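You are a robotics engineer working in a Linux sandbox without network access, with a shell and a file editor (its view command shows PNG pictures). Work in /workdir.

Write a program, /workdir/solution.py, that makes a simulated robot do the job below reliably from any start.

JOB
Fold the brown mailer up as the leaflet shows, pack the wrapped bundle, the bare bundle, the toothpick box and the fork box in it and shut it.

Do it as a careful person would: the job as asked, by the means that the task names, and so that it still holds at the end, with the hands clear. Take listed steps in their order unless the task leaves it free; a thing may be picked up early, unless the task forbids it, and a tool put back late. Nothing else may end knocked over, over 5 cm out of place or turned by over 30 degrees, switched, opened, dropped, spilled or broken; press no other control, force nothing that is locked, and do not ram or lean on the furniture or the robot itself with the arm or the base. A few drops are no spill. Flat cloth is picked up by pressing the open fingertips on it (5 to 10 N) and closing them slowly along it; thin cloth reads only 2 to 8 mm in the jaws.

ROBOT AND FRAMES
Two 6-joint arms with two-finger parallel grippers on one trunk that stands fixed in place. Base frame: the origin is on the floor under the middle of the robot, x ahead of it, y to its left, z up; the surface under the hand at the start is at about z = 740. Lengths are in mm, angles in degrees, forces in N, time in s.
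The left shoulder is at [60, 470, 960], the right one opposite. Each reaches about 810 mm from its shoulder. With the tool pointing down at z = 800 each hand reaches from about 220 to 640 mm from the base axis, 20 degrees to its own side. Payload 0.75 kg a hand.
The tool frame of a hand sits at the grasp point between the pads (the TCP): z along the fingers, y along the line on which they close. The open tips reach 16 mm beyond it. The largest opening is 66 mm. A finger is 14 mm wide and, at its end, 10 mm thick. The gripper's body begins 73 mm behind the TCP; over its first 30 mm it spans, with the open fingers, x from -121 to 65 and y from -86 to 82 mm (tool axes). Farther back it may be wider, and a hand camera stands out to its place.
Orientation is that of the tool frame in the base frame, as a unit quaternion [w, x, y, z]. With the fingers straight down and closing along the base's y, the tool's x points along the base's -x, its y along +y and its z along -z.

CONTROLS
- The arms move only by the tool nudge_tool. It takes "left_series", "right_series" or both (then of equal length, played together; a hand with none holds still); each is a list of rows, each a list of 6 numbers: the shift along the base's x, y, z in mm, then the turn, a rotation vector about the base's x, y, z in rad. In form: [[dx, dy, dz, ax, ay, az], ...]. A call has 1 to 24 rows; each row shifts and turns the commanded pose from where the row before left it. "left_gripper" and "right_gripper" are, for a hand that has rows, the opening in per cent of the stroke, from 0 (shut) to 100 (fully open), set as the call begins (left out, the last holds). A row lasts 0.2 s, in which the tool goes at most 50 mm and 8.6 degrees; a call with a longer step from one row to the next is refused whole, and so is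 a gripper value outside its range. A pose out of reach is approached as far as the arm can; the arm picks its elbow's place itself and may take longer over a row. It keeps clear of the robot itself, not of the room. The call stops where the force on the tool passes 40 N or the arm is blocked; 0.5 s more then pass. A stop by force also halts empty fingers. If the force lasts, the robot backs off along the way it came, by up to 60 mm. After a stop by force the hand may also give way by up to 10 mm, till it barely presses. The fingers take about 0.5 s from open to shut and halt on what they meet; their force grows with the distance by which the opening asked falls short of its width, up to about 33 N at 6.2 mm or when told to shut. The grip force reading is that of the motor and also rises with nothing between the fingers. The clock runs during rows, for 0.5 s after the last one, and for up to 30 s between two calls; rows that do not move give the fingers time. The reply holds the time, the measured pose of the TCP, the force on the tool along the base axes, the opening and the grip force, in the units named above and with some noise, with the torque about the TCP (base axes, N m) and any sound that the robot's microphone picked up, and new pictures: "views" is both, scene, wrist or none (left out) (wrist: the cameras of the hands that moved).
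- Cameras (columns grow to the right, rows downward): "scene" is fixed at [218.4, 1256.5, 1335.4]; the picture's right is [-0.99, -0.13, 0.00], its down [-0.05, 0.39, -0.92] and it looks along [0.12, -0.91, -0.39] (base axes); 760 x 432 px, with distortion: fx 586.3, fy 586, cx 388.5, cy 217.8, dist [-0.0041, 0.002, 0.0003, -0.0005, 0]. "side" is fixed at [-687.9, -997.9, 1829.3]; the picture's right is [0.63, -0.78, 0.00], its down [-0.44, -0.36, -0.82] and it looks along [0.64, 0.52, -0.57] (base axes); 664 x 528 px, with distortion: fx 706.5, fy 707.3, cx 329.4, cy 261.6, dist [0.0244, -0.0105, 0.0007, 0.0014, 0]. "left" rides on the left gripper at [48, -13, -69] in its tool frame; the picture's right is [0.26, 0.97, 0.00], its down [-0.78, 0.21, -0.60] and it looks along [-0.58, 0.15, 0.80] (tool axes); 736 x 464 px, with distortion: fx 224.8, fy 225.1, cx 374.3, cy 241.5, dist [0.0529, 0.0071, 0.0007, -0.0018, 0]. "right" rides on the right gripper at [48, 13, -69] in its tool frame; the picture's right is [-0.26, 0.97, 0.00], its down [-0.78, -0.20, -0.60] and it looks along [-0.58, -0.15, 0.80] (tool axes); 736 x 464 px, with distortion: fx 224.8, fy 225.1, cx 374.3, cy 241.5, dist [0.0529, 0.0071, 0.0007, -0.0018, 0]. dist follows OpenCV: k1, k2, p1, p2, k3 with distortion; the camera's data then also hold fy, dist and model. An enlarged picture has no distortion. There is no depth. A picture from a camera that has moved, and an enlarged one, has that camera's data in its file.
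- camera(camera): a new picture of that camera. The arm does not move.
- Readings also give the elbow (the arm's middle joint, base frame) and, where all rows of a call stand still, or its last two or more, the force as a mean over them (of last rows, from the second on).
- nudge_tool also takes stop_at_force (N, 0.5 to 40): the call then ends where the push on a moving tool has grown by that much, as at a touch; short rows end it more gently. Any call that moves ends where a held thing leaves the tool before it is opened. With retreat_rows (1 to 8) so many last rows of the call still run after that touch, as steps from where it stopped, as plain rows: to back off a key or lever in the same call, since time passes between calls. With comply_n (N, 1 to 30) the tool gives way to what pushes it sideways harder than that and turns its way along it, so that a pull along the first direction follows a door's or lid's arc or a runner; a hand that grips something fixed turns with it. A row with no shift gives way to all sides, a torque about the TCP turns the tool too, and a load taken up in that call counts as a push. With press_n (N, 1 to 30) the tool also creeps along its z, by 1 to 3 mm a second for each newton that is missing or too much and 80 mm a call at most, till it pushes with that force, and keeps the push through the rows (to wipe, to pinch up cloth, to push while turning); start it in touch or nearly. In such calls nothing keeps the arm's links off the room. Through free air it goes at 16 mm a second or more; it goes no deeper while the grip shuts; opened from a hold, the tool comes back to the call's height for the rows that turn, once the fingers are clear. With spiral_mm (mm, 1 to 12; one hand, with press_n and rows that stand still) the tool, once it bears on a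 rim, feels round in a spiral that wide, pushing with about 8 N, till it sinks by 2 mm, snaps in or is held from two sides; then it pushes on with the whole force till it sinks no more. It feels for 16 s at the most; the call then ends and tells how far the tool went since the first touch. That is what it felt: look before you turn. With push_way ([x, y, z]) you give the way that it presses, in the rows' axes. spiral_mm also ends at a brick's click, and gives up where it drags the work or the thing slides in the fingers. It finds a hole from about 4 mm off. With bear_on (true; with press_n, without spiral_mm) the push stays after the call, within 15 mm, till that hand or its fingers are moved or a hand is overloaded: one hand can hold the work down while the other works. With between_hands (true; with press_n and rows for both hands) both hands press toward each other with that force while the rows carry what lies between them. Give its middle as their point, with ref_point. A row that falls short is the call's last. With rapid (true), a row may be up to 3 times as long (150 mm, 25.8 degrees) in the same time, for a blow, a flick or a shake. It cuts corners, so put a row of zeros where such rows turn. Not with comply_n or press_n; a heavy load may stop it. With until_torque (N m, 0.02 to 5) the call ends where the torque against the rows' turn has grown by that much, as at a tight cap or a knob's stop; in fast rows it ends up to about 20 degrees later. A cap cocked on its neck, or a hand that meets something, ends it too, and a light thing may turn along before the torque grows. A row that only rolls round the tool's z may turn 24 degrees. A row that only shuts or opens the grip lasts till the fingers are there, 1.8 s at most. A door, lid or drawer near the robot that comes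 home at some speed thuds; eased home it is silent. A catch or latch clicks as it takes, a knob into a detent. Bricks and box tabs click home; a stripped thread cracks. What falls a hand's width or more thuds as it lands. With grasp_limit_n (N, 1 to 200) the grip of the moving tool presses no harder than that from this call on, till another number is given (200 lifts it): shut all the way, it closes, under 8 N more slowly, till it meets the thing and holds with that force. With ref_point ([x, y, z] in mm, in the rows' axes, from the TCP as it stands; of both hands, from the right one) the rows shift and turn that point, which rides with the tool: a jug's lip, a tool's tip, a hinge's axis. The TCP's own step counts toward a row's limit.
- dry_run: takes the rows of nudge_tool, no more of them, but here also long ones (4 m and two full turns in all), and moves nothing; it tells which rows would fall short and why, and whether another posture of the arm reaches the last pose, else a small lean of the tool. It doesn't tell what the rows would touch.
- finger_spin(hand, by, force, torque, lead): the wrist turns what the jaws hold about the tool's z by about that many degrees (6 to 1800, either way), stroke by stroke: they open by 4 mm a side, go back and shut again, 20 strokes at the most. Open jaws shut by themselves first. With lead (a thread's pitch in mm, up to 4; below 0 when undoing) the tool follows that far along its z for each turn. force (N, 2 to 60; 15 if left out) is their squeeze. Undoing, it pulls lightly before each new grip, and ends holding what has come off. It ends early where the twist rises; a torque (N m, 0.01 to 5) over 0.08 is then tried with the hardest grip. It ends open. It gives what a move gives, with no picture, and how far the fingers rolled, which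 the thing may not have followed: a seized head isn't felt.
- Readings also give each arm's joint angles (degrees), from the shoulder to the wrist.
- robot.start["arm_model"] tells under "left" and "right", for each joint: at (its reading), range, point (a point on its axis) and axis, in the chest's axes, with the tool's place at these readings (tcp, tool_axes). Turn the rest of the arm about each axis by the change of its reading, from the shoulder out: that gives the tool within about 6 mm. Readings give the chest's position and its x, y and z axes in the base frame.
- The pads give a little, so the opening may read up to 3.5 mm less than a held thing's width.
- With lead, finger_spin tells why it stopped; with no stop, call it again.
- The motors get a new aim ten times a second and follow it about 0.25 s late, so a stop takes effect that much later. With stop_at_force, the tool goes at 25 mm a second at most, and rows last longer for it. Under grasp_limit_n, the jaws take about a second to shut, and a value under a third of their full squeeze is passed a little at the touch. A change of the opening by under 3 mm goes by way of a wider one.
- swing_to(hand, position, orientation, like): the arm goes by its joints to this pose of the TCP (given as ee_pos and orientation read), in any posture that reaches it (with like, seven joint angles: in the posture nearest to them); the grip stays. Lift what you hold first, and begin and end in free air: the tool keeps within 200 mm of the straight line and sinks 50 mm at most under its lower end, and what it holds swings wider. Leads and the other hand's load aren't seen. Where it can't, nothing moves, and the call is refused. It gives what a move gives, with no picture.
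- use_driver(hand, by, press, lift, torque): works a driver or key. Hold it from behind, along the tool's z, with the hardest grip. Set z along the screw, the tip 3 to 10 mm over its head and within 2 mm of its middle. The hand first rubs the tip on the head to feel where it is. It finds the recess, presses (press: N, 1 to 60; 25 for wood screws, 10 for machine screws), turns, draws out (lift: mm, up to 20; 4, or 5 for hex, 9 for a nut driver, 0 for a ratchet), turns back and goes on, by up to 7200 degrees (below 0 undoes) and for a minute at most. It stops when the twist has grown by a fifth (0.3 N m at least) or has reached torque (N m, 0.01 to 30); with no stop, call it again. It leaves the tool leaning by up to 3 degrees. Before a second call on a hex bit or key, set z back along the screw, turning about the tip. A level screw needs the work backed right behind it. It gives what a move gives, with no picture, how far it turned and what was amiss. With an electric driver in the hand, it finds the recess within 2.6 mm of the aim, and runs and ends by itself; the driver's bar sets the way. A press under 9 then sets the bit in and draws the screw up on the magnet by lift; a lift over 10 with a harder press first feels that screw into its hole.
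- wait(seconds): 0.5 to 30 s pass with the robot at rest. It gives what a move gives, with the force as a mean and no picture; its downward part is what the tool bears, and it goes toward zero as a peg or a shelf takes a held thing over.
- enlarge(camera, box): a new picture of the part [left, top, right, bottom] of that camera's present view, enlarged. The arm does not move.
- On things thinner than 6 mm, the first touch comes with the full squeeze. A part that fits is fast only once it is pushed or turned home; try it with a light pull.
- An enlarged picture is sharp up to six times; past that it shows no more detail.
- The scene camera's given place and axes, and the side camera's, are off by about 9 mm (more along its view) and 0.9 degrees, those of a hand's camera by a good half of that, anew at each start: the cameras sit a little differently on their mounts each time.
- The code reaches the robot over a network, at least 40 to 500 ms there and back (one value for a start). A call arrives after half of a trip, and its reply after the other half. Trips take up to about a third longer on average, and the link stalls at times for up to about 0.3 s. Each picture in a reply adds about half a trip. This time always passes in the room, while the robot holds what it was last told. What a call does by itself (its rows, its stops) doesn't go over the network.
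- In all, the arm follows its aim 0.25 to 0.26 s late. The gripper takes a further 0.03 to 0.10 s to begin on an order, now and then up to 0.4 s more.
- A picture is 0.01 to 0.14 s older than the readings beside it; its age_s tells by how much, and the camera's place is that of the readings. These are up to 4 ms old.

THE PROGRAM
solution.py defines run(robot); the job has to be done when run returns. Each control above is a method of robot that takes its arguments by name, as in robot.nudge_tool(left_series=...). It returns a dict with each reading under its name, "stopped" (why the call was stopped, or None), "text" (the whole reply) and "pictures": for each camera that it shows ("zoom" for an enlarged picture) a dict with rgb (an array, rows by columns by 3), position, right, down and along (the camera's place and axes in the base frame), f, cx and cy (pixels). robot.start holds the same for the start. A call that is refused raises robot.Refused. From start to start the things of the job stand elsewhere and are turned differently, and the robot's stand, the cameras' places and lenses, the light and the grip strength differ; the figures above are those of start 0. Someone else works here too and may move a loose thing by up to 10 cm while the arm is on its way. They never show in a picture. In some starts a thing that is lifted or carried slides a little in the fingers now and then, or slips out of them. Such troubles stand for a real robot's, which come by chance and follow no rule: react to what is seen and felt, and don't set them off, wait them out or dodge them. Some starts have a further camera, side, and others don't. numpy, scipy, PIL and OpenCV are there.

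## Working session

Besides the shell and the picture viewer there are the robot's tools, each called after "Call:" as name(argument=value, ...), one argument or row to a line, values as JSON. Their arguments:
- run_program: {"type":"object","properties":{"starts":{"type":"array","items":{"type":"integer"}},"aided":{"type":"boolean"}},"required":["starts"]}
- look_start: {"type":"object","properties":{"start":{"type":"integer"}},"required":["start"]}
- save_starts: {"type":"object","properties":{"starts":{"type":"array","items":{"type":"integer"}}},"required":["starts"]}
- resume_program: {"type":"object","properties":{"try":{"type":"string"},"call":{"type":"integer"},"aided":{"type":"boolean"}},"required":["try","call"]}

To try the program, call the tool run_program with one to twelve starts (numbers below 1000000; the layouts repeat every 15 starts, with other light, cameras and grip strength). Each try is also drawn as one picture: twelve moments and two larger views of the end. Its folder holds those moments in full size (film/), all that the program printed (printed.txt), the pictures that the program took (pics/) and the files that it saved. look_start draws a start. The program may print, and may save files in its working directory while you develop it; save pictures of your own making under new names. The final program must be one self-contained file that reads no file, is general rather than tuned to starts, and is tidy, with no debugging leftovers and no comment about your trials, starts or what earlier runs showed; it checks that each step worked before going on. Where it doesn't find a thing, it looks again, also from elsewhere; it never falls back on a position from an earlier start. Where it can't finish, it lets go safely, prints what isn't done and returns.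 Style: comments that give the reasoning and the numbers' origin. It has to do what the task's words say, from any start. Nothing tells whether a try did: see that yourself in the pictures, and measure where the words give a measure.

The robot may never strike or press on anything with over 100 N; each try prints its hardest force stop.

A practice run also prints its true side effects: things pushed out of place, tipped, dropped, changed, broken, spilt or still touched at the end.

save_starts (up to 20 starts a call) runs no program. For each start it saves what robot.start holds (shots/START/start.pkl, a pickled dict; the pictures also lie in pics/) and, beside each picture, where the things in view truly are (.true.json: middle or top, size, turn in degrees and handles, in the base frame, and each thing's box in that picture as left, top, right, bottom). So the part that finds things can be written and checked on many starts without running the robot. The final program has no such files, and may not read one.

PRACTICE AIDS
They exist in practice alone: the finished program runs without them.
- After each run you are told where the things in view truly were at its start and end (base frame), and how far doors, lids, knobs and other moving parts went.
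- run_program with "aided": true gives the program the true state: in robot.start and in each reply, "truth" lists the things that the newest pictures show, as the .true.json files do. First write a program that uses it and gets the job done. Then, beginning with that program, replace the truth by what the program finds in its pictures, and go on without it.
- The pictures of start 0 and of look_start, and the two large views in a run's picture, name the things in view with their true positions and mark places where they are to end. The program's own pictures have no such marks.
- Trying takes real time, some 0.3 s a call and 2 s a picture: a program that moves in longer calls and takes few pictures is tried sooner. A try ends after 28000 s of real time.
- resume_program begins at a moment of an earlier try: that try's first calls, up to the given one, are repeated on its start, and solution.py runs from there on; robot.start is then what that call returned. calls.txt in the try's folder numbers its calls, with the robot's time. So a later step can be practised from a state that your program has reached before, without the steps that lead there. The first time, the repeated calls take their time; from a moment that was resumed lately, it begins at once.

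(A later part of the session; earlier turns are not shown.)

```bash
cd /workdir; cat src/g_calib.py src/h_job.py src/i_walls.py src/j_sides.py
```

```text
# ---------------------------------------------------------------------------
# Calibration: the flat blank is a target of known shape for the hand cameras
# ---------------------------------------------------------------------------
OFFSET_SD = np.array([1.0, 1.5, 1.5, 2.5, 2.5, 2.5])      # degrees; together the task's 2 to 6
STILL = spread(0, 0)


def sight_blank(view):
    """A camera's pose in the flat blank's frame and the information on it, or None if the blank is not clear."""
    frame, agreement = find_blank(view)
    if agreement < 0.5:
        return None
    fit = Fit([view], frame, {}, STILL, {}, [spread(20, 4)], (20, 14, 10, 6, 4, 3, 3))
    if fit.matched.sum() < 60 or fit.share < 0.6:
        return None
    return inv(frame) @ view.pose, fit.evidence[-6:, -6:]


def calibrate(arms, sightings, mounts, frames):
    """Sets the arms' joint offsets and camera mounts; returns the blank's frames.

    A sighting is (hand, joint readings, number of the blank's frame, camera pose in it, information).
    """
    # The joints' play lets a camera lie about 0.7 mm and 0.12 degrees off any rigid model.
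    play = np.diag(spread(0.7, 0.12) ** 2)
    roots = [np.linalg.cholesky(np.linalg.inv(np.linalg.inv(s[4] + 1e-4 * np.linalg.inv(play)) + play)).T for s in sightings]

    def unpack(x):
        hands = {hand: (x[12 * k:][:6], mounts[hand][0] @ twist(x[12 * k + 6:])) for k, hand in enumerate(HANDS)}
        return hands, [frame @ twist([*x[24 + 3 * k:][:2], 0, 0, 0, x[26 + 3 * k]]) for k, frame in enumerate(frames)]

    def misses(x):
        hands, placed = unpack(x)
        out = [root @ untwist(inv(placed[k] @ seen) @ arms[hand].chain.forward(q + hands[hand][0]) @ hands[hand][1])
               for root, (hand, q, k, seen, _) in zip(roots, sightings)]
        for k, hand in enumerate(HANDS):
            out += [x[12 * k:][:6] / OFFSET_SD, np.linalg.cholesky(mounts[hand][1]).T @ x[12 * k + 6:][:6]]
        return np.concatenate(out)
    result = least_squares(misses, np.zeros(24 + 3 * len(frames)), loss="soft_l1", f_scale=2.0, x_scale="jac")
    hands, placed = unpack(result.x)
    for hand in HANDS:
        arms[hand].offset, arms[hand].mount = hands[hand]
    return placed, np.linalg.norm(result.fun[:6 * len(sightings)].reshape(-1, 6), axis=1)


PARK = (-50, 255, 115)


class Cell(Rig):
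    """The arms together with what is known of the cameras and the mailer."""

    def __init__(self, robot):
        super().__init__(robot)
        self.frame = None                # the mailer's pose
        self.angles = {name: 0.0 for name in HINGES}
        self.scene = None                # the scene camera's true pose

    def at(self, hand, place, along=(0, 0, -1), across=(-1, 0, 0), point=TIP):
        """A hand's pose, given in the mailer's frame as for the left hand and mirrored for the right one."""
        mirror = np.array([1, SIDE[hand], 1])
        return self.frame @ hand_pose(mirror * place, mirror * along, mirror * across, mirror * point)

    def on(self, hand, panel, angles, place, along, across, point=TIP, frame=None):
        """The same in the flat coordinates of a panel, with the creases at these angles."""
        mirror = np.array([1, SIDE[hand], 1])
        poses = panel_poses(self.frame if frame is None else frame, {**self.angles, **angles})
        return poses[panel] @ hand_pose(mirror * place, mirror * along, mirror * across, mirror * point)

    def parked(self, hand, like=None):
        """Upright beside the mailer, where the hand has room to roll; rolled as it is for the pose `like`."""
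        arm = self.arms[hand]
        q, w = arm.chain.inverse(self.at(hand, PARK)), arm.chain.inverse(arm.goal if like is None else like)
        q[5] = np.clip(w[5] + w[3] * np.cos(np.radians(w[4])), -170, 170)
        return arm.chain.forward(q)

    def travel(self, goals, opening=0.0):
        self.move({hand: [self.parked(hand), self.parked(hand, T), T] for hand, T in goals.items()}, speed=170,
                  grip=dict.fromkeys(goals, opening), free=goals)

    def slide(self, target, flat):
        """Clamps the mailer between the two hands and slides it: flat by the back ears' edges, else by its side walls."""
        x, y, z, lean, down = (78, 184.5, -1, -0.1, 3) if flat else (0, 141, 24, 0.7, 0)
        edge, level = TIP - PAD_Y * EY, dict.fromkeys(HANDS, z)

        def clamp(gap, up=0.0, squeeze=0.0):
            return {hand: (self.at(hand, (x, y + gap, level[hand] + up), (0, -lean, -1), -EX, edge),
                           -SIDE[hand] * squeeze * self.frame[:3, 1] - down * (up == 0) * EZ) for hand in HANDS}
        self.travel({hand: T for hand, (T, _) in clamp(14, 25).items()})
        self.move(clamp(12), speed=25)
        if flat:
            level.update({hand: np.clip(tip_of(self.arms[hand].pose)[2] - TABLE - 1, -5, 3) for hand in HANDS})
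            LOG("level", level)
        self.move(clamp(0, 0, 5), speed=20)
        start, path = self.frame, []
        for s in steps(0, 1, 0.2):
            self.frame = blend(start, target, s)
            path.append(clamp(0, 0, 5))
        self.move({hand: [stage[hand] for stage in path] for hand in HANDS}, speed=30)
        self.move({hand: [clamp(*stage)[hand] for stage in ((0, 0), (10, 2), (14, 25))] for hand in HANDS}, speed=50)
        self.move({hand: self.parked(hand) for hand in HANDS}, speed=170)

    def hand_view(self, hand):
        view = View(self.robot.camera(camera=hand)["pictures"][hand])
        view.pose, view.tint = self.arms[hand].pose @ self.arms[hand].mount, self.arms[hand].tint
        return view

    def survey(self):
        """Finds the blank and calibrates both arms and the scene camera on it."""
        start = self.robot.start
        self.frame = find_blank(View(start["pictures"]["left"]))[0]
        stations = (((-30, 170, 190), (0, 0, -1), (-1, 0.6, 0)), ((-70, 140, 120), (0.35, -0.2, -1), (-1, 0.1, 0)),
                    ((10, 200, 120), (0, -0.5, -1), (-0.2, 1, 0)), ((-70, 200, 90), (0.1, -0.4, -1), (-0.8, 0.8, 0)),
                    ((-40, 130, 110), (-0.1, 0, -1), (-1, -0.3, 0)))
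        sightings, views = [], {hand: [] for hand in HANDS}
        for station in stations:
            self.move({hand: self.at(hand, *station) for hand in HANDS}, free=HANDS, pause=1)
            for hand in HANDS:
                view = self.hand_view(hand)
                views[hand].append(view)
                seen = sight_blank(view)
                if seen:
                    sightings.append((hand, self.arms[hand].joints, 0, *seen))
        mounts = {hand: fit_mount(views[hand], self.arms[hand].given_mount) for hand in HANDS}
        (self.frame,), misses = calibrate(self.arms, sightings, mounts, [self.frame])
        view = View(self.robot.camera(camera="scene")["pictures"]["scene"])
        self.scene = self.frame @ sight_blank(view)[0]
        self.scene_K = view.K
        LOG("survey", len(sightings), misses, self.frame[:2, 3], yaw_of(self.frame), *[self.arms[h].offset for h in HANDS])


FACE = np.array([PAD_X, 0, TIP[2]])      # the lower edge of the shut fingers' face on the camera's side


def tilted(frame, degrees):
    """The floor's frame when it is raised about the back crease."""
    return frame @ turn_about(np.array([HALF_DEPTH, 0, CARD / 2]), EY, degrees)


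class Walls(Cell):
    def hold_down(self, hand, T, force=15.0):
        """Sets the shut fingers on the card at the pose T and presses."""
        self.move({hand: pose(p=25 * EZ) @ T}, grip={hand: 0}, free=[hand])
        self.move({hand: [T, (T, -force * EZ)]}, speed=30)

    def lift_edge(self, hand, crease, radius, push):
        """Lifts a flat panel's cut edge by friction. `crease` lies on the table with x from that edge to the crease.

        Returns the function that gives both hands' places for an angle.
        """
        holder = other(hand)
        way, held = crease[:3, 0], self.arms[holder].goal
        press = self.arms[holder].push
        level = [0.0]

        def finger(x, z, lean, up=0.0):
            return crease @ hand_pose((x, 0, z + level[0]), (np.tan(np.radians(lean)), 0, -1), EX, FACE - up * EZ)

        def arc(angles, force, lean=None, rise=0.0, up=0.0):
            poses = [finger(-radius * np.cos(np.radians(a)), radius * np.sin(np.radians(a)),
                            min(a - 8, 24) if lean is None else lean, up) for a in angles]
            return {hand: [(T, force * way + rise * EZ) for T in poses], holder: [(held, press - 0.6 * force * way)]}

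        def butt(lean):
            self.move({hand: [finger(-radius - 7, 0, lean), (finger(-radius - 7, 0, lean), -3 * EZ)], holder: [(held, press)]}, speed=20)
            level[0] = np.clip(apply(self.arms[hand].pose, FACE)[2] - TABLE, -4, 4)
            self.move({hand: [(finger(-radius, 0, lean), -2 * EZ)]}, speed=15)
            self.move(arc([0], push, lean, -1), speed=10)

        def ahead():
            return (tip_of(self.arms[hand].pose) - tip_of(self.arms[hand].goal)) @ way
        for attempt in range(6):
            self.move({hand: finger(-radius - 8, 6, -8)}, speed=60, grip={hand: 0}, free=[hand])
            butt(-8)
            if attempt == 0:
                rise = np.degrees(np.arange(1, 5) * 2.5 / radius)
                self.move(arc(rise, push, -8), speed=10)
                self.move(arc(rise[1:2], push, -8), speed=15)
                self.move({hand: [arc(rise[1:2], 0, -8)[hand][0], finger(-radius - 7, 6, -8)], holder: [(held, press)]}, speed=15)
                continue
            before = ahead()
            for low, top, speed in ((0, 10, 15), (10, 22, 25)):
                self.move(arc(steps(low, top, 2), push, rise=1), speed=speed)
                LOG("lift", level[0], before, ahead(), ANG(self.reply))
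                if ahead() - before > (5 if top == 10 else 10):
                    break
            else:
                return arc
            self.move({hand: [arc([top], 0)[hand][0], finger(-radius - 12, 60, 0)], holder: [(held, press)]}, speed=40)
        raise Trouble("an edge keeps slipping off the finger")

    def raise_front_edge(self):
        self.move({"right": self.at("right", (-120, 100, 90), across=EX)}, grip={"right": 0})
        self.hold_down("left", self.at("left", (103, 35, CARD)))
        self.move({"right": self.at("right", (-128, 35, 50), across=EX)})
        arc = self.lift_edge("right", self.frame @ pose(p=(HALF_DEPTH, -35, 0)), HALF_DEPTH + 112, 8.0)
        self.move(arc([25], 6.0, rise=2), speed=40)
        self.move(arc(steps(25, 66, 5), 3.0, rise=2, up=6), speed=40)
        self.wait(20)
        self.move(arc(steps(66, 34, 5), 1.0, up=6), speed=40)
        self.move({"right": pose(p=self.frame[:3, :3] @ (-22, 0, -5)) @ self.arms["right"].goal}, speed=25)

    def fold_front_wall(self):
        flat, tilt = self.frame, self.angles["back"]
        home = on_table(361, flat[1, 3], 4)

        def grip(angle, frame, x=-86.0):
            return self.on("right", "front", {"front": angle}, (x, 95, 0), (1, -0.22, 0), EY, frame=frame)
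        raised = tilted(flat, tilt)
        slant = raised @ turn_about(np.array([-99.0, 0, CARD / 2]), EY, 22) @ inv(raised)
        self.move({"right": slant @ grip(0, raised, -128)}, grip={"right": 56}, free=["right"])
        self.move({"right": slant @ grip(0, raised)}, speed=60)
        self.set_grip("right", 0)
        LOG("pinch", self.arms["right"].opening, ANG(self.reply))
        self.move({"left": [self.arms["left"].goal, self.back_off("left", 50), self.at("left", (0, 230, 170))]})
        self.move({"right": [grip(a, raised) for a in steps(22, 40, 8)]}, speed=50)
        self.move({"right": [(grip(40 + 40 * s, tilted(flat, tilt * (1 - s))), -4 * EZ) for s in steps(0, 1, 0.2)]}, speed=50)
        self.move({"right": [(grip(80 + 25 * s, blend(flat, home, s)), -3 * EZ) for s in steps(0, 1, 0.2)]}, speed=50)
        self.frame = home
        self.move({"right": [(grip(a, home), -6 * EZ) for a in steps(105, 131, 6)]}, speed=50)
        self.wait(40)
        self.move({"right": [grip(a, home) for a in steps(131, 80, 8)]}, speed=50)

    def fold_back_wall(self):
        def grip(angle, y=102.0):
            return self.on("left", "tuck", {"back": angle}, (242, y, 0), -EY, EX)
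        rest = self.angles["back"]
        self.move({"left": [grip(rest + 25, 200), grip(rest, 145)]}, grip={"left": 56}, free=["left"])
        self.move({"left": grip(rest)}, speed=60)
        self.set_grip("left", 0)
        self.set_grip("right", 24)
        self.move({"right": self.back_off("right", 55)})
        self.move({"right": self.at("right", (0, 40, 85), (0.25, 0, -1), EX)}, grip={"right": 0})
        self.hold_down("right", self.at("right", (0, 25, CARD), (0.25, 0, -1), EX))
        self.move({"left": [grip(a) for a in steps(rest, 90, 6)]}, speed=60)
        self.move({"left": [(grip(90), -8 * EZ)], "right": [self.arms["right"].goal]}, speed=60)
        self.move({"right": [self.back_off("right", 70), self.at("right", (-60, 260, 130), across=(0, 1, 0))]})
        self.move({"left": [(grip(a), -8 * EZ) for a in steps(90, 133, 6)]}, speed=60)
        LOG(ANG(self.reply))
        self.wait(40)
        self.move({"left": [(grip(a), -4 * EZ) for a in steps(133, 80, 6)]}, speed=60)
        self.move({"left": grip(80)})
        self.set_grip("left", 50)
        self.move({"left": self.back_off("left", 60)})


HEEL = np.array([-PAD_X, 0, TIP[2]])
CROOK = np.array([-PAD_X, 0, LEDGE])


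class Sides(Walls):
    def hold_floor(self, hand, y=35.0):
        T = self.at(hand, (-3, y, CARD), (0.25, -0.1, -1), EX)
        self.travel({hand: pose(p=85 * EZ) @ T})
        self.hold_down(hand, T, 20.0)

    def leave_floor(self, hand):
        T = self.arms[hand].goal
        self.move({hand: [T, pose(p=85 * EZ) @ T]}, speed=90)
        self.move({hand: self.parked(hand)}, speed=170)

    def ear_finger(self, hand, wall, angle, gap=0.0):
        """The shut fingers' end against the outer face of an ear that stands at this angle."""
        along, across = ((0.15, -0.1 - angle / 700, -1), -EX) if wall == "front" else ((0.2, -1.05 - angle / 900, -1), -EX)
        R = self.at(hand, (0, 0, 0), along, across)[:3, :3]
        ear = panel_poses(self.frame, {**self.angles, f"{hand} {wall} ear": angle})[f"{hand} {wall} ear"]
        stout = np.abs(ear[:3, 2] @ R[:, :2]) @ (PAD_X, PAD_Y)
        x = (HALF_DEPTH + 29) * (-1 if wall == "front" else 1)
        return pose(R, apply(ear, (x, SIDE[hand] * (EAR_Y + 36), -CARD / 2 - stout - gap)) - R @ TIP)

    def fold_ear(self, hand, wall):
        first = self.ear_finger(hand, wall, self.angles[f"{hand} {wall} ear"], 12)
        self.travel({hand: first @ pose(p=(0, 0, -70))})
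        self.move({hand: first}, speed=80)
        self.move({hand: [self.ear_finger(hand, wall, a) for a in steps(0, 134, 12)]}, speed=50)
        LOG(hand, wall, ANG(self.reply))
        self.wait(10)
        self.move({hand: [self.ear_finger(hand, wall, a) for a in steps(134, 62, 12)]}, speed=50)
        self.move({hand: self.back_off(hand, 70)}, speed=90)
        LOG(hand, wall, ANG(self.reply))

    def raise_side(self, hand):
        s, radius = SIDE[hand], INNER_END - HALF_LENGTH
        self.travel({hand: self.at(hand, (-2, 268, 40), across=-EY)})
        arc = self.lift_edge(hand, self.frame @ pose(rot(EZ, -90 * s), (0, s * HALF_LENGTH, 0)), radius, 8.0)
        self.move(arc([28], 5.0, rise=1, up=4), speed=25)
        self.move(arc(steps(28, 45, 7), 1.0, up=10), speed=40)
        LOG("45", ANG(self.reply))

    def side_finger(self, hand, y, z, lean, point, x=-22.0):
        """The shut fingers at a side wall, the camera inward and the wrist leaning outward."""
        return self.at(hand, (x, y, z), (0, -np.tan(np.radians(lean)), -1), -EY, point)

    def on_inner_wall(self, hand, angle, radius, push, z=64.0):
        """Pushes the inner wall, turned in by this angle from upright, at that far from its crease."""
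        c, s = np.cos(np.radians(angle)), np.sin(np.radians(angle))
        T = self.side_finger(hand, 135 - radius * s + CARD / 2 * c, z + radius * c + CARD / 2 * s, 38, FACE if angle < 52 else HEEL)
        return T, push * self.frame[:3, :3] @ (0, -SIDE[hand] * c, -s)

    def roll_side(self, hand):
        radius = INNER_END - HALF_LENGTH - 10
        self.move({hand: [self.side_finger(hand, HALF_LENGTH + 1.5 + radius * np.cos(a), radius * np.sin(a), 24 + 14 * s, FACE, -22 * s)
                          for s in steps(0, 1, 0.2) for a in [np.radians(45 + 45 * s)]]}, speed=70)
        LOG("up", ANG(self.reply))
        self.move({hand: [self.on_inner_wall(hand, *step, z=61) for step in ((20, 45, 0), (40, 42, 2), (65, 34, 4), (90, 29, 6))]}, speed=40)
        LOG("over", ANG(self.reply))
        self.move({hand: [self.on_inner_wall(hand, *step) for step in ((110, 26, 8), (125, 25, 9), (140, 25, 10))]}, speed=30)
        LOG("down", ANG(self.reply))
        SAVE(self, 'down' + hand)
        self.shut_side(hand)

    def lean_on(self, paths, **options):
        """A move under a heavy push. The joints' friction can lift the reading to the robot's 40 N stop."""
        for _ in range(3):
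            try:
                return self.move(paths, **options)
            except Halt:
                pass

    def shut_side(self, hand):
        held = self.arms[other(hand)].goal
        self.clicks = 0
        for attempt in range(4):
            for lean in (38, 30, 23, 17, 12, 7, 2, -2, -6, -9, -12, -14, -16) + (-16,) * 8:
                T = self.side_finger(hand, np.interp(lean, (0, 38), (123, 133)), np.interp(lean, (-16, 38), (58, 66)), lean, CROOK)
                force = self.frame[:3, :3] @ (0, SIDE[hand] * np.interp(lean, (10, 38), (15, 0)), -np.interp(lean, (0, 38), (28, 20)))
                self.lean_on({hand: (T, force), other(hand): (held, -20 * EZ - 0.6 * force * (1, 1, 0))}, speed=20)
                self.wait(4)
                crook = apply(inv(self.frame) @ self.arms[hand].pose, CROOK)
                LOG(lean, apply(inv(true_pose(self.reply)), apply(self.arms[hand].pose, CROOK)), np.round(self.arms[hand].force).astype(int), ANG(self.reply))
                if self.clicks >= 2 or crook[2] < 52:
                    break
            self.lean_on({hand: (T, force / 3), other(hand): (held, -20 * EZ)}, speed=20)
            if self.clicks >= 2:
                break
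            self.lean_on({hand: [(self.side_finger(hand, 124, 74, 5, CROOK), force * (0.5, 0.5, 0)), self.on_inner_wall(hand, 145, 25, 9)]}, speed=30)
            LOG("again", ANG(self.reply))
        self.move({hand: [self.side_finger(hand, 120, 66, -6, CROOK), self.side_finger(hand, 120, 80, 3, CROOK), self.side_finger(hand, 135, 125, 3, CROOK, -35)]}, speed=60)
```

```bash
cd /workdir; cat src/k_lid.py src/l_pack.py src/e_things.py
```

```text
FORK, FORK_Y = 42.0, EY


class Lid(Sides):
    def hold_front(self, hand):
        """Holds the floor down in the strip along the front wall that the packed things leave free."""
        T = self.at(hand, (-33, 0, CARD), (-0.06, -0.2, -1), EX)
        self.travel({hand: pose(p=self.frame[:3, :3] @ (-45, 0, 80)) @ T})
        self.move({hand: [pose(p=self.frame[:3, :3] @ shift) @ T for shift in ((-8, 0, 66), (0, 0, 50))]}, speed=90)
        self.hold_down(hand, T, 22.0)

    def leave_front(self, hand):
        """Up and out over the front wall, so that the camera stays clear of the folded tuck."""
        T = self.arms[hand].goal
        self.move({hand: [T] + [pose(p=self.frame[:3, :3] @ shift) @ T for shift in ((0, 0, 45), (-8, 0, 66), (-45, 0, 80))]}, speed=90)
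        self.move({hand: self.parked(hand)}, speed=170)

    def tuck_grip(self, lid, tuck, back=0.0):
        angles = {"lid": lid, "tuck": tuck, "back": max(self.angles["back"], np.interp(lid, (0, 15), (80, 90)))}
        return self.on("left", "tuck", angles, (TUCK_X + 28, 102 + back, 0), -EY, EX)

    def break_lid(self):
        lid, tuck = self.angles["lid"], self.angles["tuck"]
        self.travel({"left": self.tuck_grip(lid, tuck, 45)}, 44)
        self.move({"left": self.tuck_grip(lid, tuck)}, speed=60)
        self.set_grip("left", 0)
        LOG("pinch", self.arms["left"].opening, ANG(self.reply))
        self.move({"left": [(self.tuck_grip(lid + s * (16 - lid), tuck + s * (80 - tuck)), -10 * EZ) for s in steps(0, 1, 0.1)]}, speed=50)
        self.wait(10)
        for c in steps(16, 54, 6):
            self.move({"left": (self.tuck_grip(c, np.interp(c, (25, 54), (80, 60))), -np.interp(c, (16, 40), (10, 5)) * EZ)}, speed=40)
            LOG("break", c, (tip_of(self.arms["left"].pose) - tip_of(self.arms["left"].goal)) @ self.frame[:3, :3], ANG(self.reply))
        self.wait(12)
        self.move({"left": [self.tuck_grip(54 - 22 * s, 60 - 14 * s) for s in steps(0, 1, 0.2)]}, speed=50)
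        self.set_grip("left", 22)
        self.move({"left": self.tuck_grip(32, 46, 50)}, speed=60)
        SNAP(self, "let go", (0, 0, 90), 460)

    def wing_finger(self, hand, angle, gap=0.0):
        """The shut fingers' end against a wing's outer face, and the push that turns the wing."""
        load = np.interp(angle, (0, 15, 45, 90, 135), (0, 0.6, 0.5, 0.2, -0.6))
        angles = {**self.angles, f"{hand} wing": angle, "lid": self.angles["lid"] + 8 * load,
                  "back": self.angles["back"] + 6 * max(load, 0)}
        wing = panel_poses(self.frame, angles)[f"{hand} wing"]
        R = self.at(hand, (0, 0, 0), (np.interp(angle, (0, 135), (-0.35, 0.4)), -1, -0.3), EZ)[:3, :3]
        stout = np.abs(wing[:3, 2] @ R[:, :2]) @ (PAD_X, PAD_Y)
        place = apply(wing, (176, SIDE[hand] * (WING_Y + 36), -CARD / 2 - stout - gap))
        return pose(R, place - R @ TIP), wing[:3, 2] * np.interp(angle, (0, 15, 90, 135, 150), (0, 4, 3, 4, 6))

    def fold_wing(self, hand):
        first = self.wing_finger(hand, 0, 14)[0]
        self.move({hand: [pose(p=(0, 0, 40)) @ first @ pose(p=(0, 0, -60)), first]}, grip={hand: 0}, free=[hand])
        for a, b in ((0, 60), (60, 120), (120, 135), (135, 143), (143, 150)):
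            self.move({hand: [self.wing_finger(hand, c) for c in steps(a, b, 10)]}, speed=40)
            LOG(hand, "wing", b, ANG(self.reply))
        self.wait(30)
        LOG(ANG(self.reply))
        self.move({hand: [self.wing_finger(hand, a)[0] for a in steps(150, 72, 13)]}, speed=50)
        self.move({hand: self.back_off(hand, 60)}, speed=90)

    def backstop(self, gap=0.0, up=0.0):
        """The right fingers' end on the table behind the back wall, the hand leaning away from the lid and its wing."""
        return self.at("right", (71.5 + gap, 103, 6.5 + up), (-0.5, -0.65, -1), (-0.42, -1, 0))

    def set_backstop(self):
        self.travel({"right": pose(p=self.frame[:3, :3] @ (0, -70, 30)) @ self.backstop(20, 15)})
        self.move({"right": self.backstop(14, 15)}, free=["right"])
        self.move({"right": [self.backstop(0, 3), (self.backstop(), -15 * EZ)]}, speed=25)

    def fork(self, place, lean, tip):
        """The left hand with its jaws along X and its wrist toward the robot; `tip` is a point between the fingers'
        ends, in mm from their middle toward the lid."""
        return self.at("left", place, (np.tan(np.radians(lean)), -0.15, -1), EY, TIP + tip * FORK_Y)

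    def on_tuck(self, hinge, lid, tuck):
        """The near finger's end on the tuck's outer face, and its push. Lid and tuck are given by their
        directions, counted from the mailer's X over the top."""
        def way(angle):
            return np.array([np.cos(np.radians(angle)), 0, np.sin(np.radians(angle))])
        proud = CARD / 2 + PAD_Y * max(0, np.sin(np.radians(200 - tuck)))
        place = hinge + (TUCK_X - LID_X) * way(lid) + 22 * way(tuck) - proud * way(tuck + 90)
        return self.fork(place, 20, -FORK / 2), self.frame[:3, :3] @ (7 * way(tuck + 90) + 2 * way(tuck))

    def close_lid(self):
        way, stop = self.frame[:3, 0], self.arms["right"].goal
        lid = self.angles["back"] + self.angles["lid"]
        tuck = lid + self.angles["tuck"]
        free = np.array([HALF_DEPTH + WALL * np.cos(np.radians(self.angles["back"])), -98, WALL + 1])
        hinge = np.array([apply(inv(self.frame), tip_of(stop))[0] - 7, -98, WALL + 1])
        first = self.on_tuck(free, lid, tuck)[0]
        self.move({"left": [self.at("left", (-50, 230, 220), across=EY), pose(p=35 * EZ) @ first]}, speed=170, grip={"left": FORK}, free=["left"])
        self.move({"left": pose(p=4 * EZ) @ first}, speed=40)
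        stages = [(free + s * (hinge - free), lid + s * (142 - lid), tuck + s * (240 - tuck)) for s in steps(0, 1, 0.25)]
        stages += [(hinge, *stage) for stage in ((145, 255), (149, 268), (154, 272), (159, 276), (164, 278))]
        for k, stage in enumerate(stages):
            T, push = self.on_tuck(*stage)
            self.move({"left": (T, push), "right": (stop, -15 * EZ - way * max(0, 0.8 * push @ way))}, speed=25)
            LOG(np.array(stage[1:]), "err", (tip_of(self.arms["left"].pose) - tip_of(T)) @ self.frame[:3, :3], ANG(self.reply))
            if k in (3, 5, 8):
                SNAP(self, "lid", (0, -60, 70), 360)
        SAVE(self, "in")
        if TRUE["lid"] + TRUE["tuck"] < 165:
            raise Trouble("not in")
        far = apply(inv(self.frame) @ T, TIP + FORK / 2 * FORK_Y)
        self.move({"left": [(self.fork(far, 8, FORK / 2), -3 * EZ), (self.fork((hinge[0] - 92, -98, far[2] + 2), 0, FORK / 2), -3 * EZ)],
                   "right": (stop, -15 * EZ)}, speed=20)
        SNAP(self, "eased", (0, -60, 70), 360)
        self.move({"left": [(self.fork((hinge[0] - 94, -98, z), 0, FORK / 2), -force * EZ) for z, force in ((70, 5), (58, 8), (57, 16))]}, speed=20)
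        LOG("err", (tip_of(self.arms["left"].pose) - tip_of(self.arms["left"].goal)) @ self.frame[:3, :3], ANG(self.reply))
        self.wait(30)
        SNAP(self, "pressed", (0, -60, 70), 360)
        T = self.arms["left"].goal
        self.move({"left": [T, pose(p=50 * EZ) @ T], "right": [stop, pose(p=self.frame[:3, :3] @ (8, -40, 25)) @ stop]}, speed=30)


# ---------------------------------------------------------------------------
# Packing
# ---------------------------------------------------------------------------
# For each thing: where its middle ends (X, Y), the level it lies on, and how far the hand leans back to keep
# its rail off the upright lid. The bundles lie side by side and the boxes across them, clear of tuck and wings.
PLACES = ((33, 0, CARD, 30), (-2, 0, CARD, 13), (15, 58, CARD + 20, 22), (15, -45, CARD + 20, 22))
CARRY = 80.0                             # the height of a carried thing's middle; the walls end at 60


class Packer(Lid):
    def seek(self, thing):
        """Looks down on the table, first on the thing's own side and then from other places."""
        for x, y in ((390, 370), (310, 300), (470, 440), (330, 520)):
            for hand in (thing.hand, other(thing.hand)):
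                self.move({hand: hand_pose((x, SIDE[hand] * y, TABLE + 235), -EZ, -EX)}, speed=170, grip={hand: OPEN}, free=[hand])
                T, quality = find_thing(thing, self.hand_view(hand), TABLE)
                LOG("seek", thing.name, hand, quality, THING_ERR(self, thing, T))
                if quality > 0.45:
                    return T
        raise Trouble(f"the {thing.name} is nowhere to be seen")

    def grasp(self, thing, T):
        """The hand across the thing's middle, its camera toward the robot. Far out it leans back to reach."""
        way = T[:3, 0] * np.sign(T[0, 0])
        lean = np.radians(np.interp(T[0, 3], (400, 600), (0, 18)))
        return hand_pose(T[:3, 3] - (7 - PAD_X * np.sin(lean)) * EZ, np.tan(lean) * way - EZ, -way), way

    def pick(self, hand, thing, T):
        """Comes down on the thing in two steps, with a look at each. Returns its pose in the tool frame."""
        step = 0
        for _ in range(6):
            G, way = self.grasp(thing, T)
            back, up = ((min(60, T[0, 3] - 290), 105), (0, 38))[step]
            self.move({hand: pose(p=up * EZ - back * way) @ G}, grip={hand: thing.size[1] + 22}, free=[hand], pause=1)
            seen, quality = find_thing(thing, self.hand_view(hand), TABLE, T)
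            LOG(" look", step, quality, THING_ERR(self, thing, seen))
            if quality < 0.55:
                return None
            moved, T = np.linalg.norm(seen[:3, 3] - T[:3, 3]), seen
            step = step + 1 if moved < (30, 8)[step] else 0
            if step == 2:
                break
        else:
            return None
        G = self.grasp(thing, T)[0]
        self.move({hand: [pose(p=22 * EZ) @ G, G]}, speed=50)
        self.set_grip(hand, 0)
        held = inv(self.arms[hand].pose) @ T
        if abs(self.arms[hand].opening - thing.size[1] + 1.5) > 3.5:
            self.set_grip(hand, thing.size[1] + 22)
            return None
        return held

    def in_jaws(self, hand, thing, held):
        """The thing's pose in the tool frame, measured anew: it may have slid."""
        view, tool = self.hand_view(hand), self.arms[hand].pose
        match = Match(thing, [view], [tool @ held], 18)
        T = match.refine(tool @ held, IN_JAWS)
        LOG(" in jaws", match.quality(T), (inv(tool) @ T)[:3, 3], np.degrees(untwist(inv(tool @ held) @ T)[4]), THING_ERR(self, thing, T))
        return inv(tool) @ T if match.quality(T) > 0.55 else held

    def carrying(self, hand, held, x, y, z, lean):
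        """The hand's pose that puts the thing along the mailer's Y with its middle there, camera outward."""
        level = pose(self.at(hand, (0, 0, 0), (np.tan(np.radians(lean)), 0, -1), EY)[:3, :3], apply(self.frame, (x, y, z)))
        return level @ pose(np.diag(np.sign(np.diag(held)[:3]))) @ inv(held)

    def put(self, hand, thing, held, place):
        x, y, level, lean = place
        s, c = np.sin(np.radians(lean)), np.cos(np.radians(lean))
        width, height = thing.size[1:] / 2
        up = pose(p=(CARRY - height) * EZ) @ self.arms[hand].goal
        self.move({hand: up}, speed=80)
        outward = max(0, 275 - abs(apply(inv(self.frame), tip_of(up))[1])) * SIDE[hand] * self.frame[:3, 1]
        self.move({hand: [pose(p=outward) @ up, self.carrying(hand, held, -15, SIDE[hand] * 275, CARRY, 12),
                          self.carrying(hand, held, -15, y, CARRY, 12)]}, speed=130, free=[hand])
        held = self.in_jaws(hand, thing, held)
        # The thing comes down on its near edge and tips flat from there when the jaws open.
        low = (x - width + width * c - height * s, y, level + width * s + height * c + 2)
        self.move({hand: [self.carrying(hand, held, -15, y, CARRY, 12),
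                          self.carrying(hand, held, low[0] - 6, y, low[2] + 8, lean - 3), self.carrying(hand, held, *low, lean)]}, speed=60)
        aim = self.carrying(hand, held, x, y, level + height, 0) @ held
        self.set_grip(hand, thing.size[1] + 6)
        self.move({hand: self.back_off(hand, 25)}, speed=40)
        self.move({hand: self.at(hand, (-25, 45 + SIDE[hand] * y, 115), (0.2, 0, -1), EY)})
        T, quality = find_thing(thing, self.hand_view(hand), TABLE + level, aim)
        LOG(" placed", quality, None if T is None else (inv(self.frame) @ T)[:3, 3], THING_ERR(self, thing, T))

    def pack(self, thing, place):
        for attempt in range(4):
            T = self.seek(thing)
            hand = "left" if T[1, 3] > self.frame[1, 3] else "right"
            try:
                held = self.pick(hand, thing, T)
                if held is None:
                    self.move({hand: pose(p=60 * EZ) @ self.arms[hand].goal})
                    continue
                self.put(hand, thing, held, place)
                self.move({hand: self.parked(hand)}, speed=170)
                return
            except Halt as halt:
                LOG("HALT", halt, apply(inv(self.frame), tip_of(self.arms[hand].pose)), THING_ERR(self, thing, None))
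                self.move({hand: pose(p=40 * EZ) @ self.arms[hand].goal}, grip={hand: thing.size[1] + 10})
                self.move({hand: self.parked(hand)}, speed=170)
                LOG("  then", THING_ERR(self, thing, None))
        raise Trouble(f"the {thing.name} is not packed")


# ---------------------------------------------------------------------------
# The four things. Each is a painted cuboid; its frame has x along it and its origin in its middle.
# ---------------------------------------------------------------------------
# Colours as (warm, green) above the bare table's, read from wrist pictures, and the share to which blur may pale them.
COLOURS = {"table": (0.01, 0.005, 0), "card": (0.42, 0.02, 0.5), "white": (-0.1, -0.035, 0.9), "purple": (-0.06, -0.22, 0.7),
           "orange": (0.58, 0.03, 0.9), "bamboo": (0.52, 0.115, 0.5), "red": (0.86, -0.44, 0.6), "green": (-0.24, 0.36, 0.5),
           "yellow": (1.3, 0.45, 0.37), "blue": (-1.4, -0.1, 0.25)}
LABEL = len(COLOURS)


class Thing:
    def __init__(self, name, hand, size, body, mark, mark_span=None, dot=None):
        self.name, self.hand, self.size = name, hand, np.array(size, float)
        self.body, self.mark = list(COLOURS).index(body), list(COLOURS).index(mark)
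        self.mark_span, self.dot = mark_span, dot

    def paint(self, points):
        """The colour numbers of points on the surface. The boxes bear a pale label inside a 4.5 mm rim."""
        x, y, z = points.T
        colour = np.full(len(points), self.body)
        top = z > self.size[2] / 2 - 0.01
        if self.mark_span:
            colour[(x > self.mark_span[0]) & (x < self.mark_span[1])] = self.mark
        else:
            colour[top & (np.abs(points[:, :2]) < self.size[:2] / 2 - 4.5).all(1)] = LABEL
        if self.dot:
            colour[top & (np.hypot(x - self.dot, y) < 7.7)] = list(COLOURS).index("orange")
        return colour

    def hits(self, T, eye, rays):
        """Which rays meet the thing at the pose T, and the colours there."""
        o, d = (eye - T[:3, 3]) @ T[:3, :3], rays @ T[:3, :3] + 1e-9
        middle, half = -o / d, np.abs(self.size / 2 / d)
        enter = (middle - half).max(1)
        hit = (enter < (middle + half).min(1)) & (enter > 0)
        return hit, self.paint(o + enter[hit, None] * d[hit])

    def corners(self, T, room=0.0):
        signs = np.array([(x, y, z) for x in np.linspace(-1, 1, 9) for y in (-1, 1) for z in (-1, 1)])
        return apply(T, signs * (self.size / 2 + room))


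# Sizes and markings (mm) as measured on rectified pictures, in the order of packing.
THINGS = [Thing("wrapped bundle", "left", (240, 26, 20), "white", "purple", (-121, -79), dot=-46.5),
          Thing("bare bundle", "right", (205, 25, 20), "bamboo", "red", (5, 35)),
          Thing("toothpick box", "left", (72, 40, 20), "green", "green"),
          Thing("fork box", "right", (98, 40, 20), "yellow", "yellow")]


def colour_shares(view, pixels, tint):
    """For each pixel, how likely each colour is; all zero where it is too dark to tell."""
    chroma = np.stack([sample(view.warm, pixels), sample(view.green, pixels)], -1) - tint
    full, palest = np.hsplit(np.array(list(COLOURS.values()), np.float32), [2])
    nearest = np.clip(chroma @ full.T / (full ** 2).sum(1), palest[:, 0], 1)[..., None] * full
    odds = (1 + ((chroma[..., None, :] - nearest) ** 2).sum(-1) / 0.05 ** 2) ** -3
    return odds / odds.sum(-1, keepdims=True) * (sample(view.light, pixels) > view.dark - 0.3)[..., None]


class Match:
    """Scores poses of a thing, near some first ones, by the pixels that they would explain in some pictures."""

    def __init__(self, thing, views, poses, room):
        self.thing, self.parts = thing, []
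        for view in views:
            pixels, depth = view.project(np.concatenate([thing.corners(T, room) for T in poses]))
            mask = np.zeros(view.size[::-1], np.uint8)
            if (depth > 10).any():
                cv2.fillConvexPoly(mask, cv2.convexHull(np.clip(pixels[depth > 10], -9999, 9999).astype(np.int32)), 1)
            pixels = np.argwhere(mask)[:, ::-1].astype(float)
            pixels = pixels[np.random.default_rng(0).permutation(len(pixels))[:9000]]
            share = colour_shares(view, pixels, view.tint)
            lit = share.sum(1) > 0
            gain = np.column_stack([share - 0.4, -0.5 * share[:, thing.mark]])[lit]
            self.parts.append((view.pose[:3, 3], view.rays(pixels[lit]), gain))

    def gains(self, T):
        found = [(gain[hit, colour], colour) for eye, rays, gain in self.parts for hit, colour in [self.thing.hits(T, eye, rays)]]
        return [np.concatenate(column) for column in zip(*found)]

    def score(self, T):
        gain, colour = self.gains(T)
        return (gain * np.where(colour == self.thing.body, 1, 2)).sum()

    def quality(self, T):
        """The lesser of the shares of the body and of the markings that have their colours."""
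        gain, colour = self.gains(T)
        groups = [gain[colour == self.thing.body], gain[(colour != self.thing.body) & (colour != LABEL)]][:2 if self.thing.mark_span else 1]
        return min(group.mean() + 0.4 if len(group) > 12 else 0.0 for group in groups)

    def refine(self, T, moves):
        """The best pose within the span of these first moves (rows of shift and turn in the thing's frame)."""
        for scale in (1.0, 0.4):
            def moved(x):
                return T @ twist(scale * x @ moves)
            corner = np.vstack([np.zeros(len(moves)), np.eye(len(moves))])
            T = moved(minimize(lambda x: -self.score(moved(x)), corner[0], method="Nelder-Mead",
                               options={"initial_simplex": corner, "xatol": 0.05, "fatol": np.inf}).x)
        return T


LYING = np.diag(spread(6, 5))[[0, 1, 5]]
IN_JAWS = np.diag(spread(4, 3))[[0, 1, 2, 4]]


def find_thing(thing, view, level, guess=None):
    """The thing's pose, lying flat on that level, and how well it fits. The search starts at the guess, then
    at its marking's colour."""
    cell, corner = 2.5, np.array([220.0, -640.0])
    grid = np.stack(np.meshgrid(corner[0] + cell * np.arange(220), corner[1] + cell * np.arange(512), [level + thing.size[2]]), -1)[:, :, 0]
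    pixels, depth = view.project(grid)
    marked = (colour_shares(view, pixels, view.tint)[..., thing.mark] > 0.5) & view.inside(pixels) & (depth > 20)
    _, _, stats, middles = cv2.connectedComponentsWithStats(cv2.dilate(marked.astype(np.uint8), np.ones((5, 5), np.uint8)))
    firsts = [] if guess is None else [guess]
    for k in 1 + np.argsort(-stats[1:, cv2.CC_STAT_AREA])[:3]:
        centre = np.append(corner + cell * middles[k], level + thing.size[2] / 2)
        turns = [pose(rot(EZ, yaw), centre) @ pose(p=-np.mean(thing.mark_span or 0) * EX) for yaw in range(0, 360, 5)]
        firsts.append(max(turns, key=Match(thing, [view], turns, 0).score))
    best = (None, 0.0)
    for T in firsts:
        match = Match(thing, [view], [T], 16)
        T = match.refine(T, LYING)
        best = max(best, (T, match.quality(T)), key=lambda found: found[1])
        if best[1] > 0.7:
            break
    return best
```

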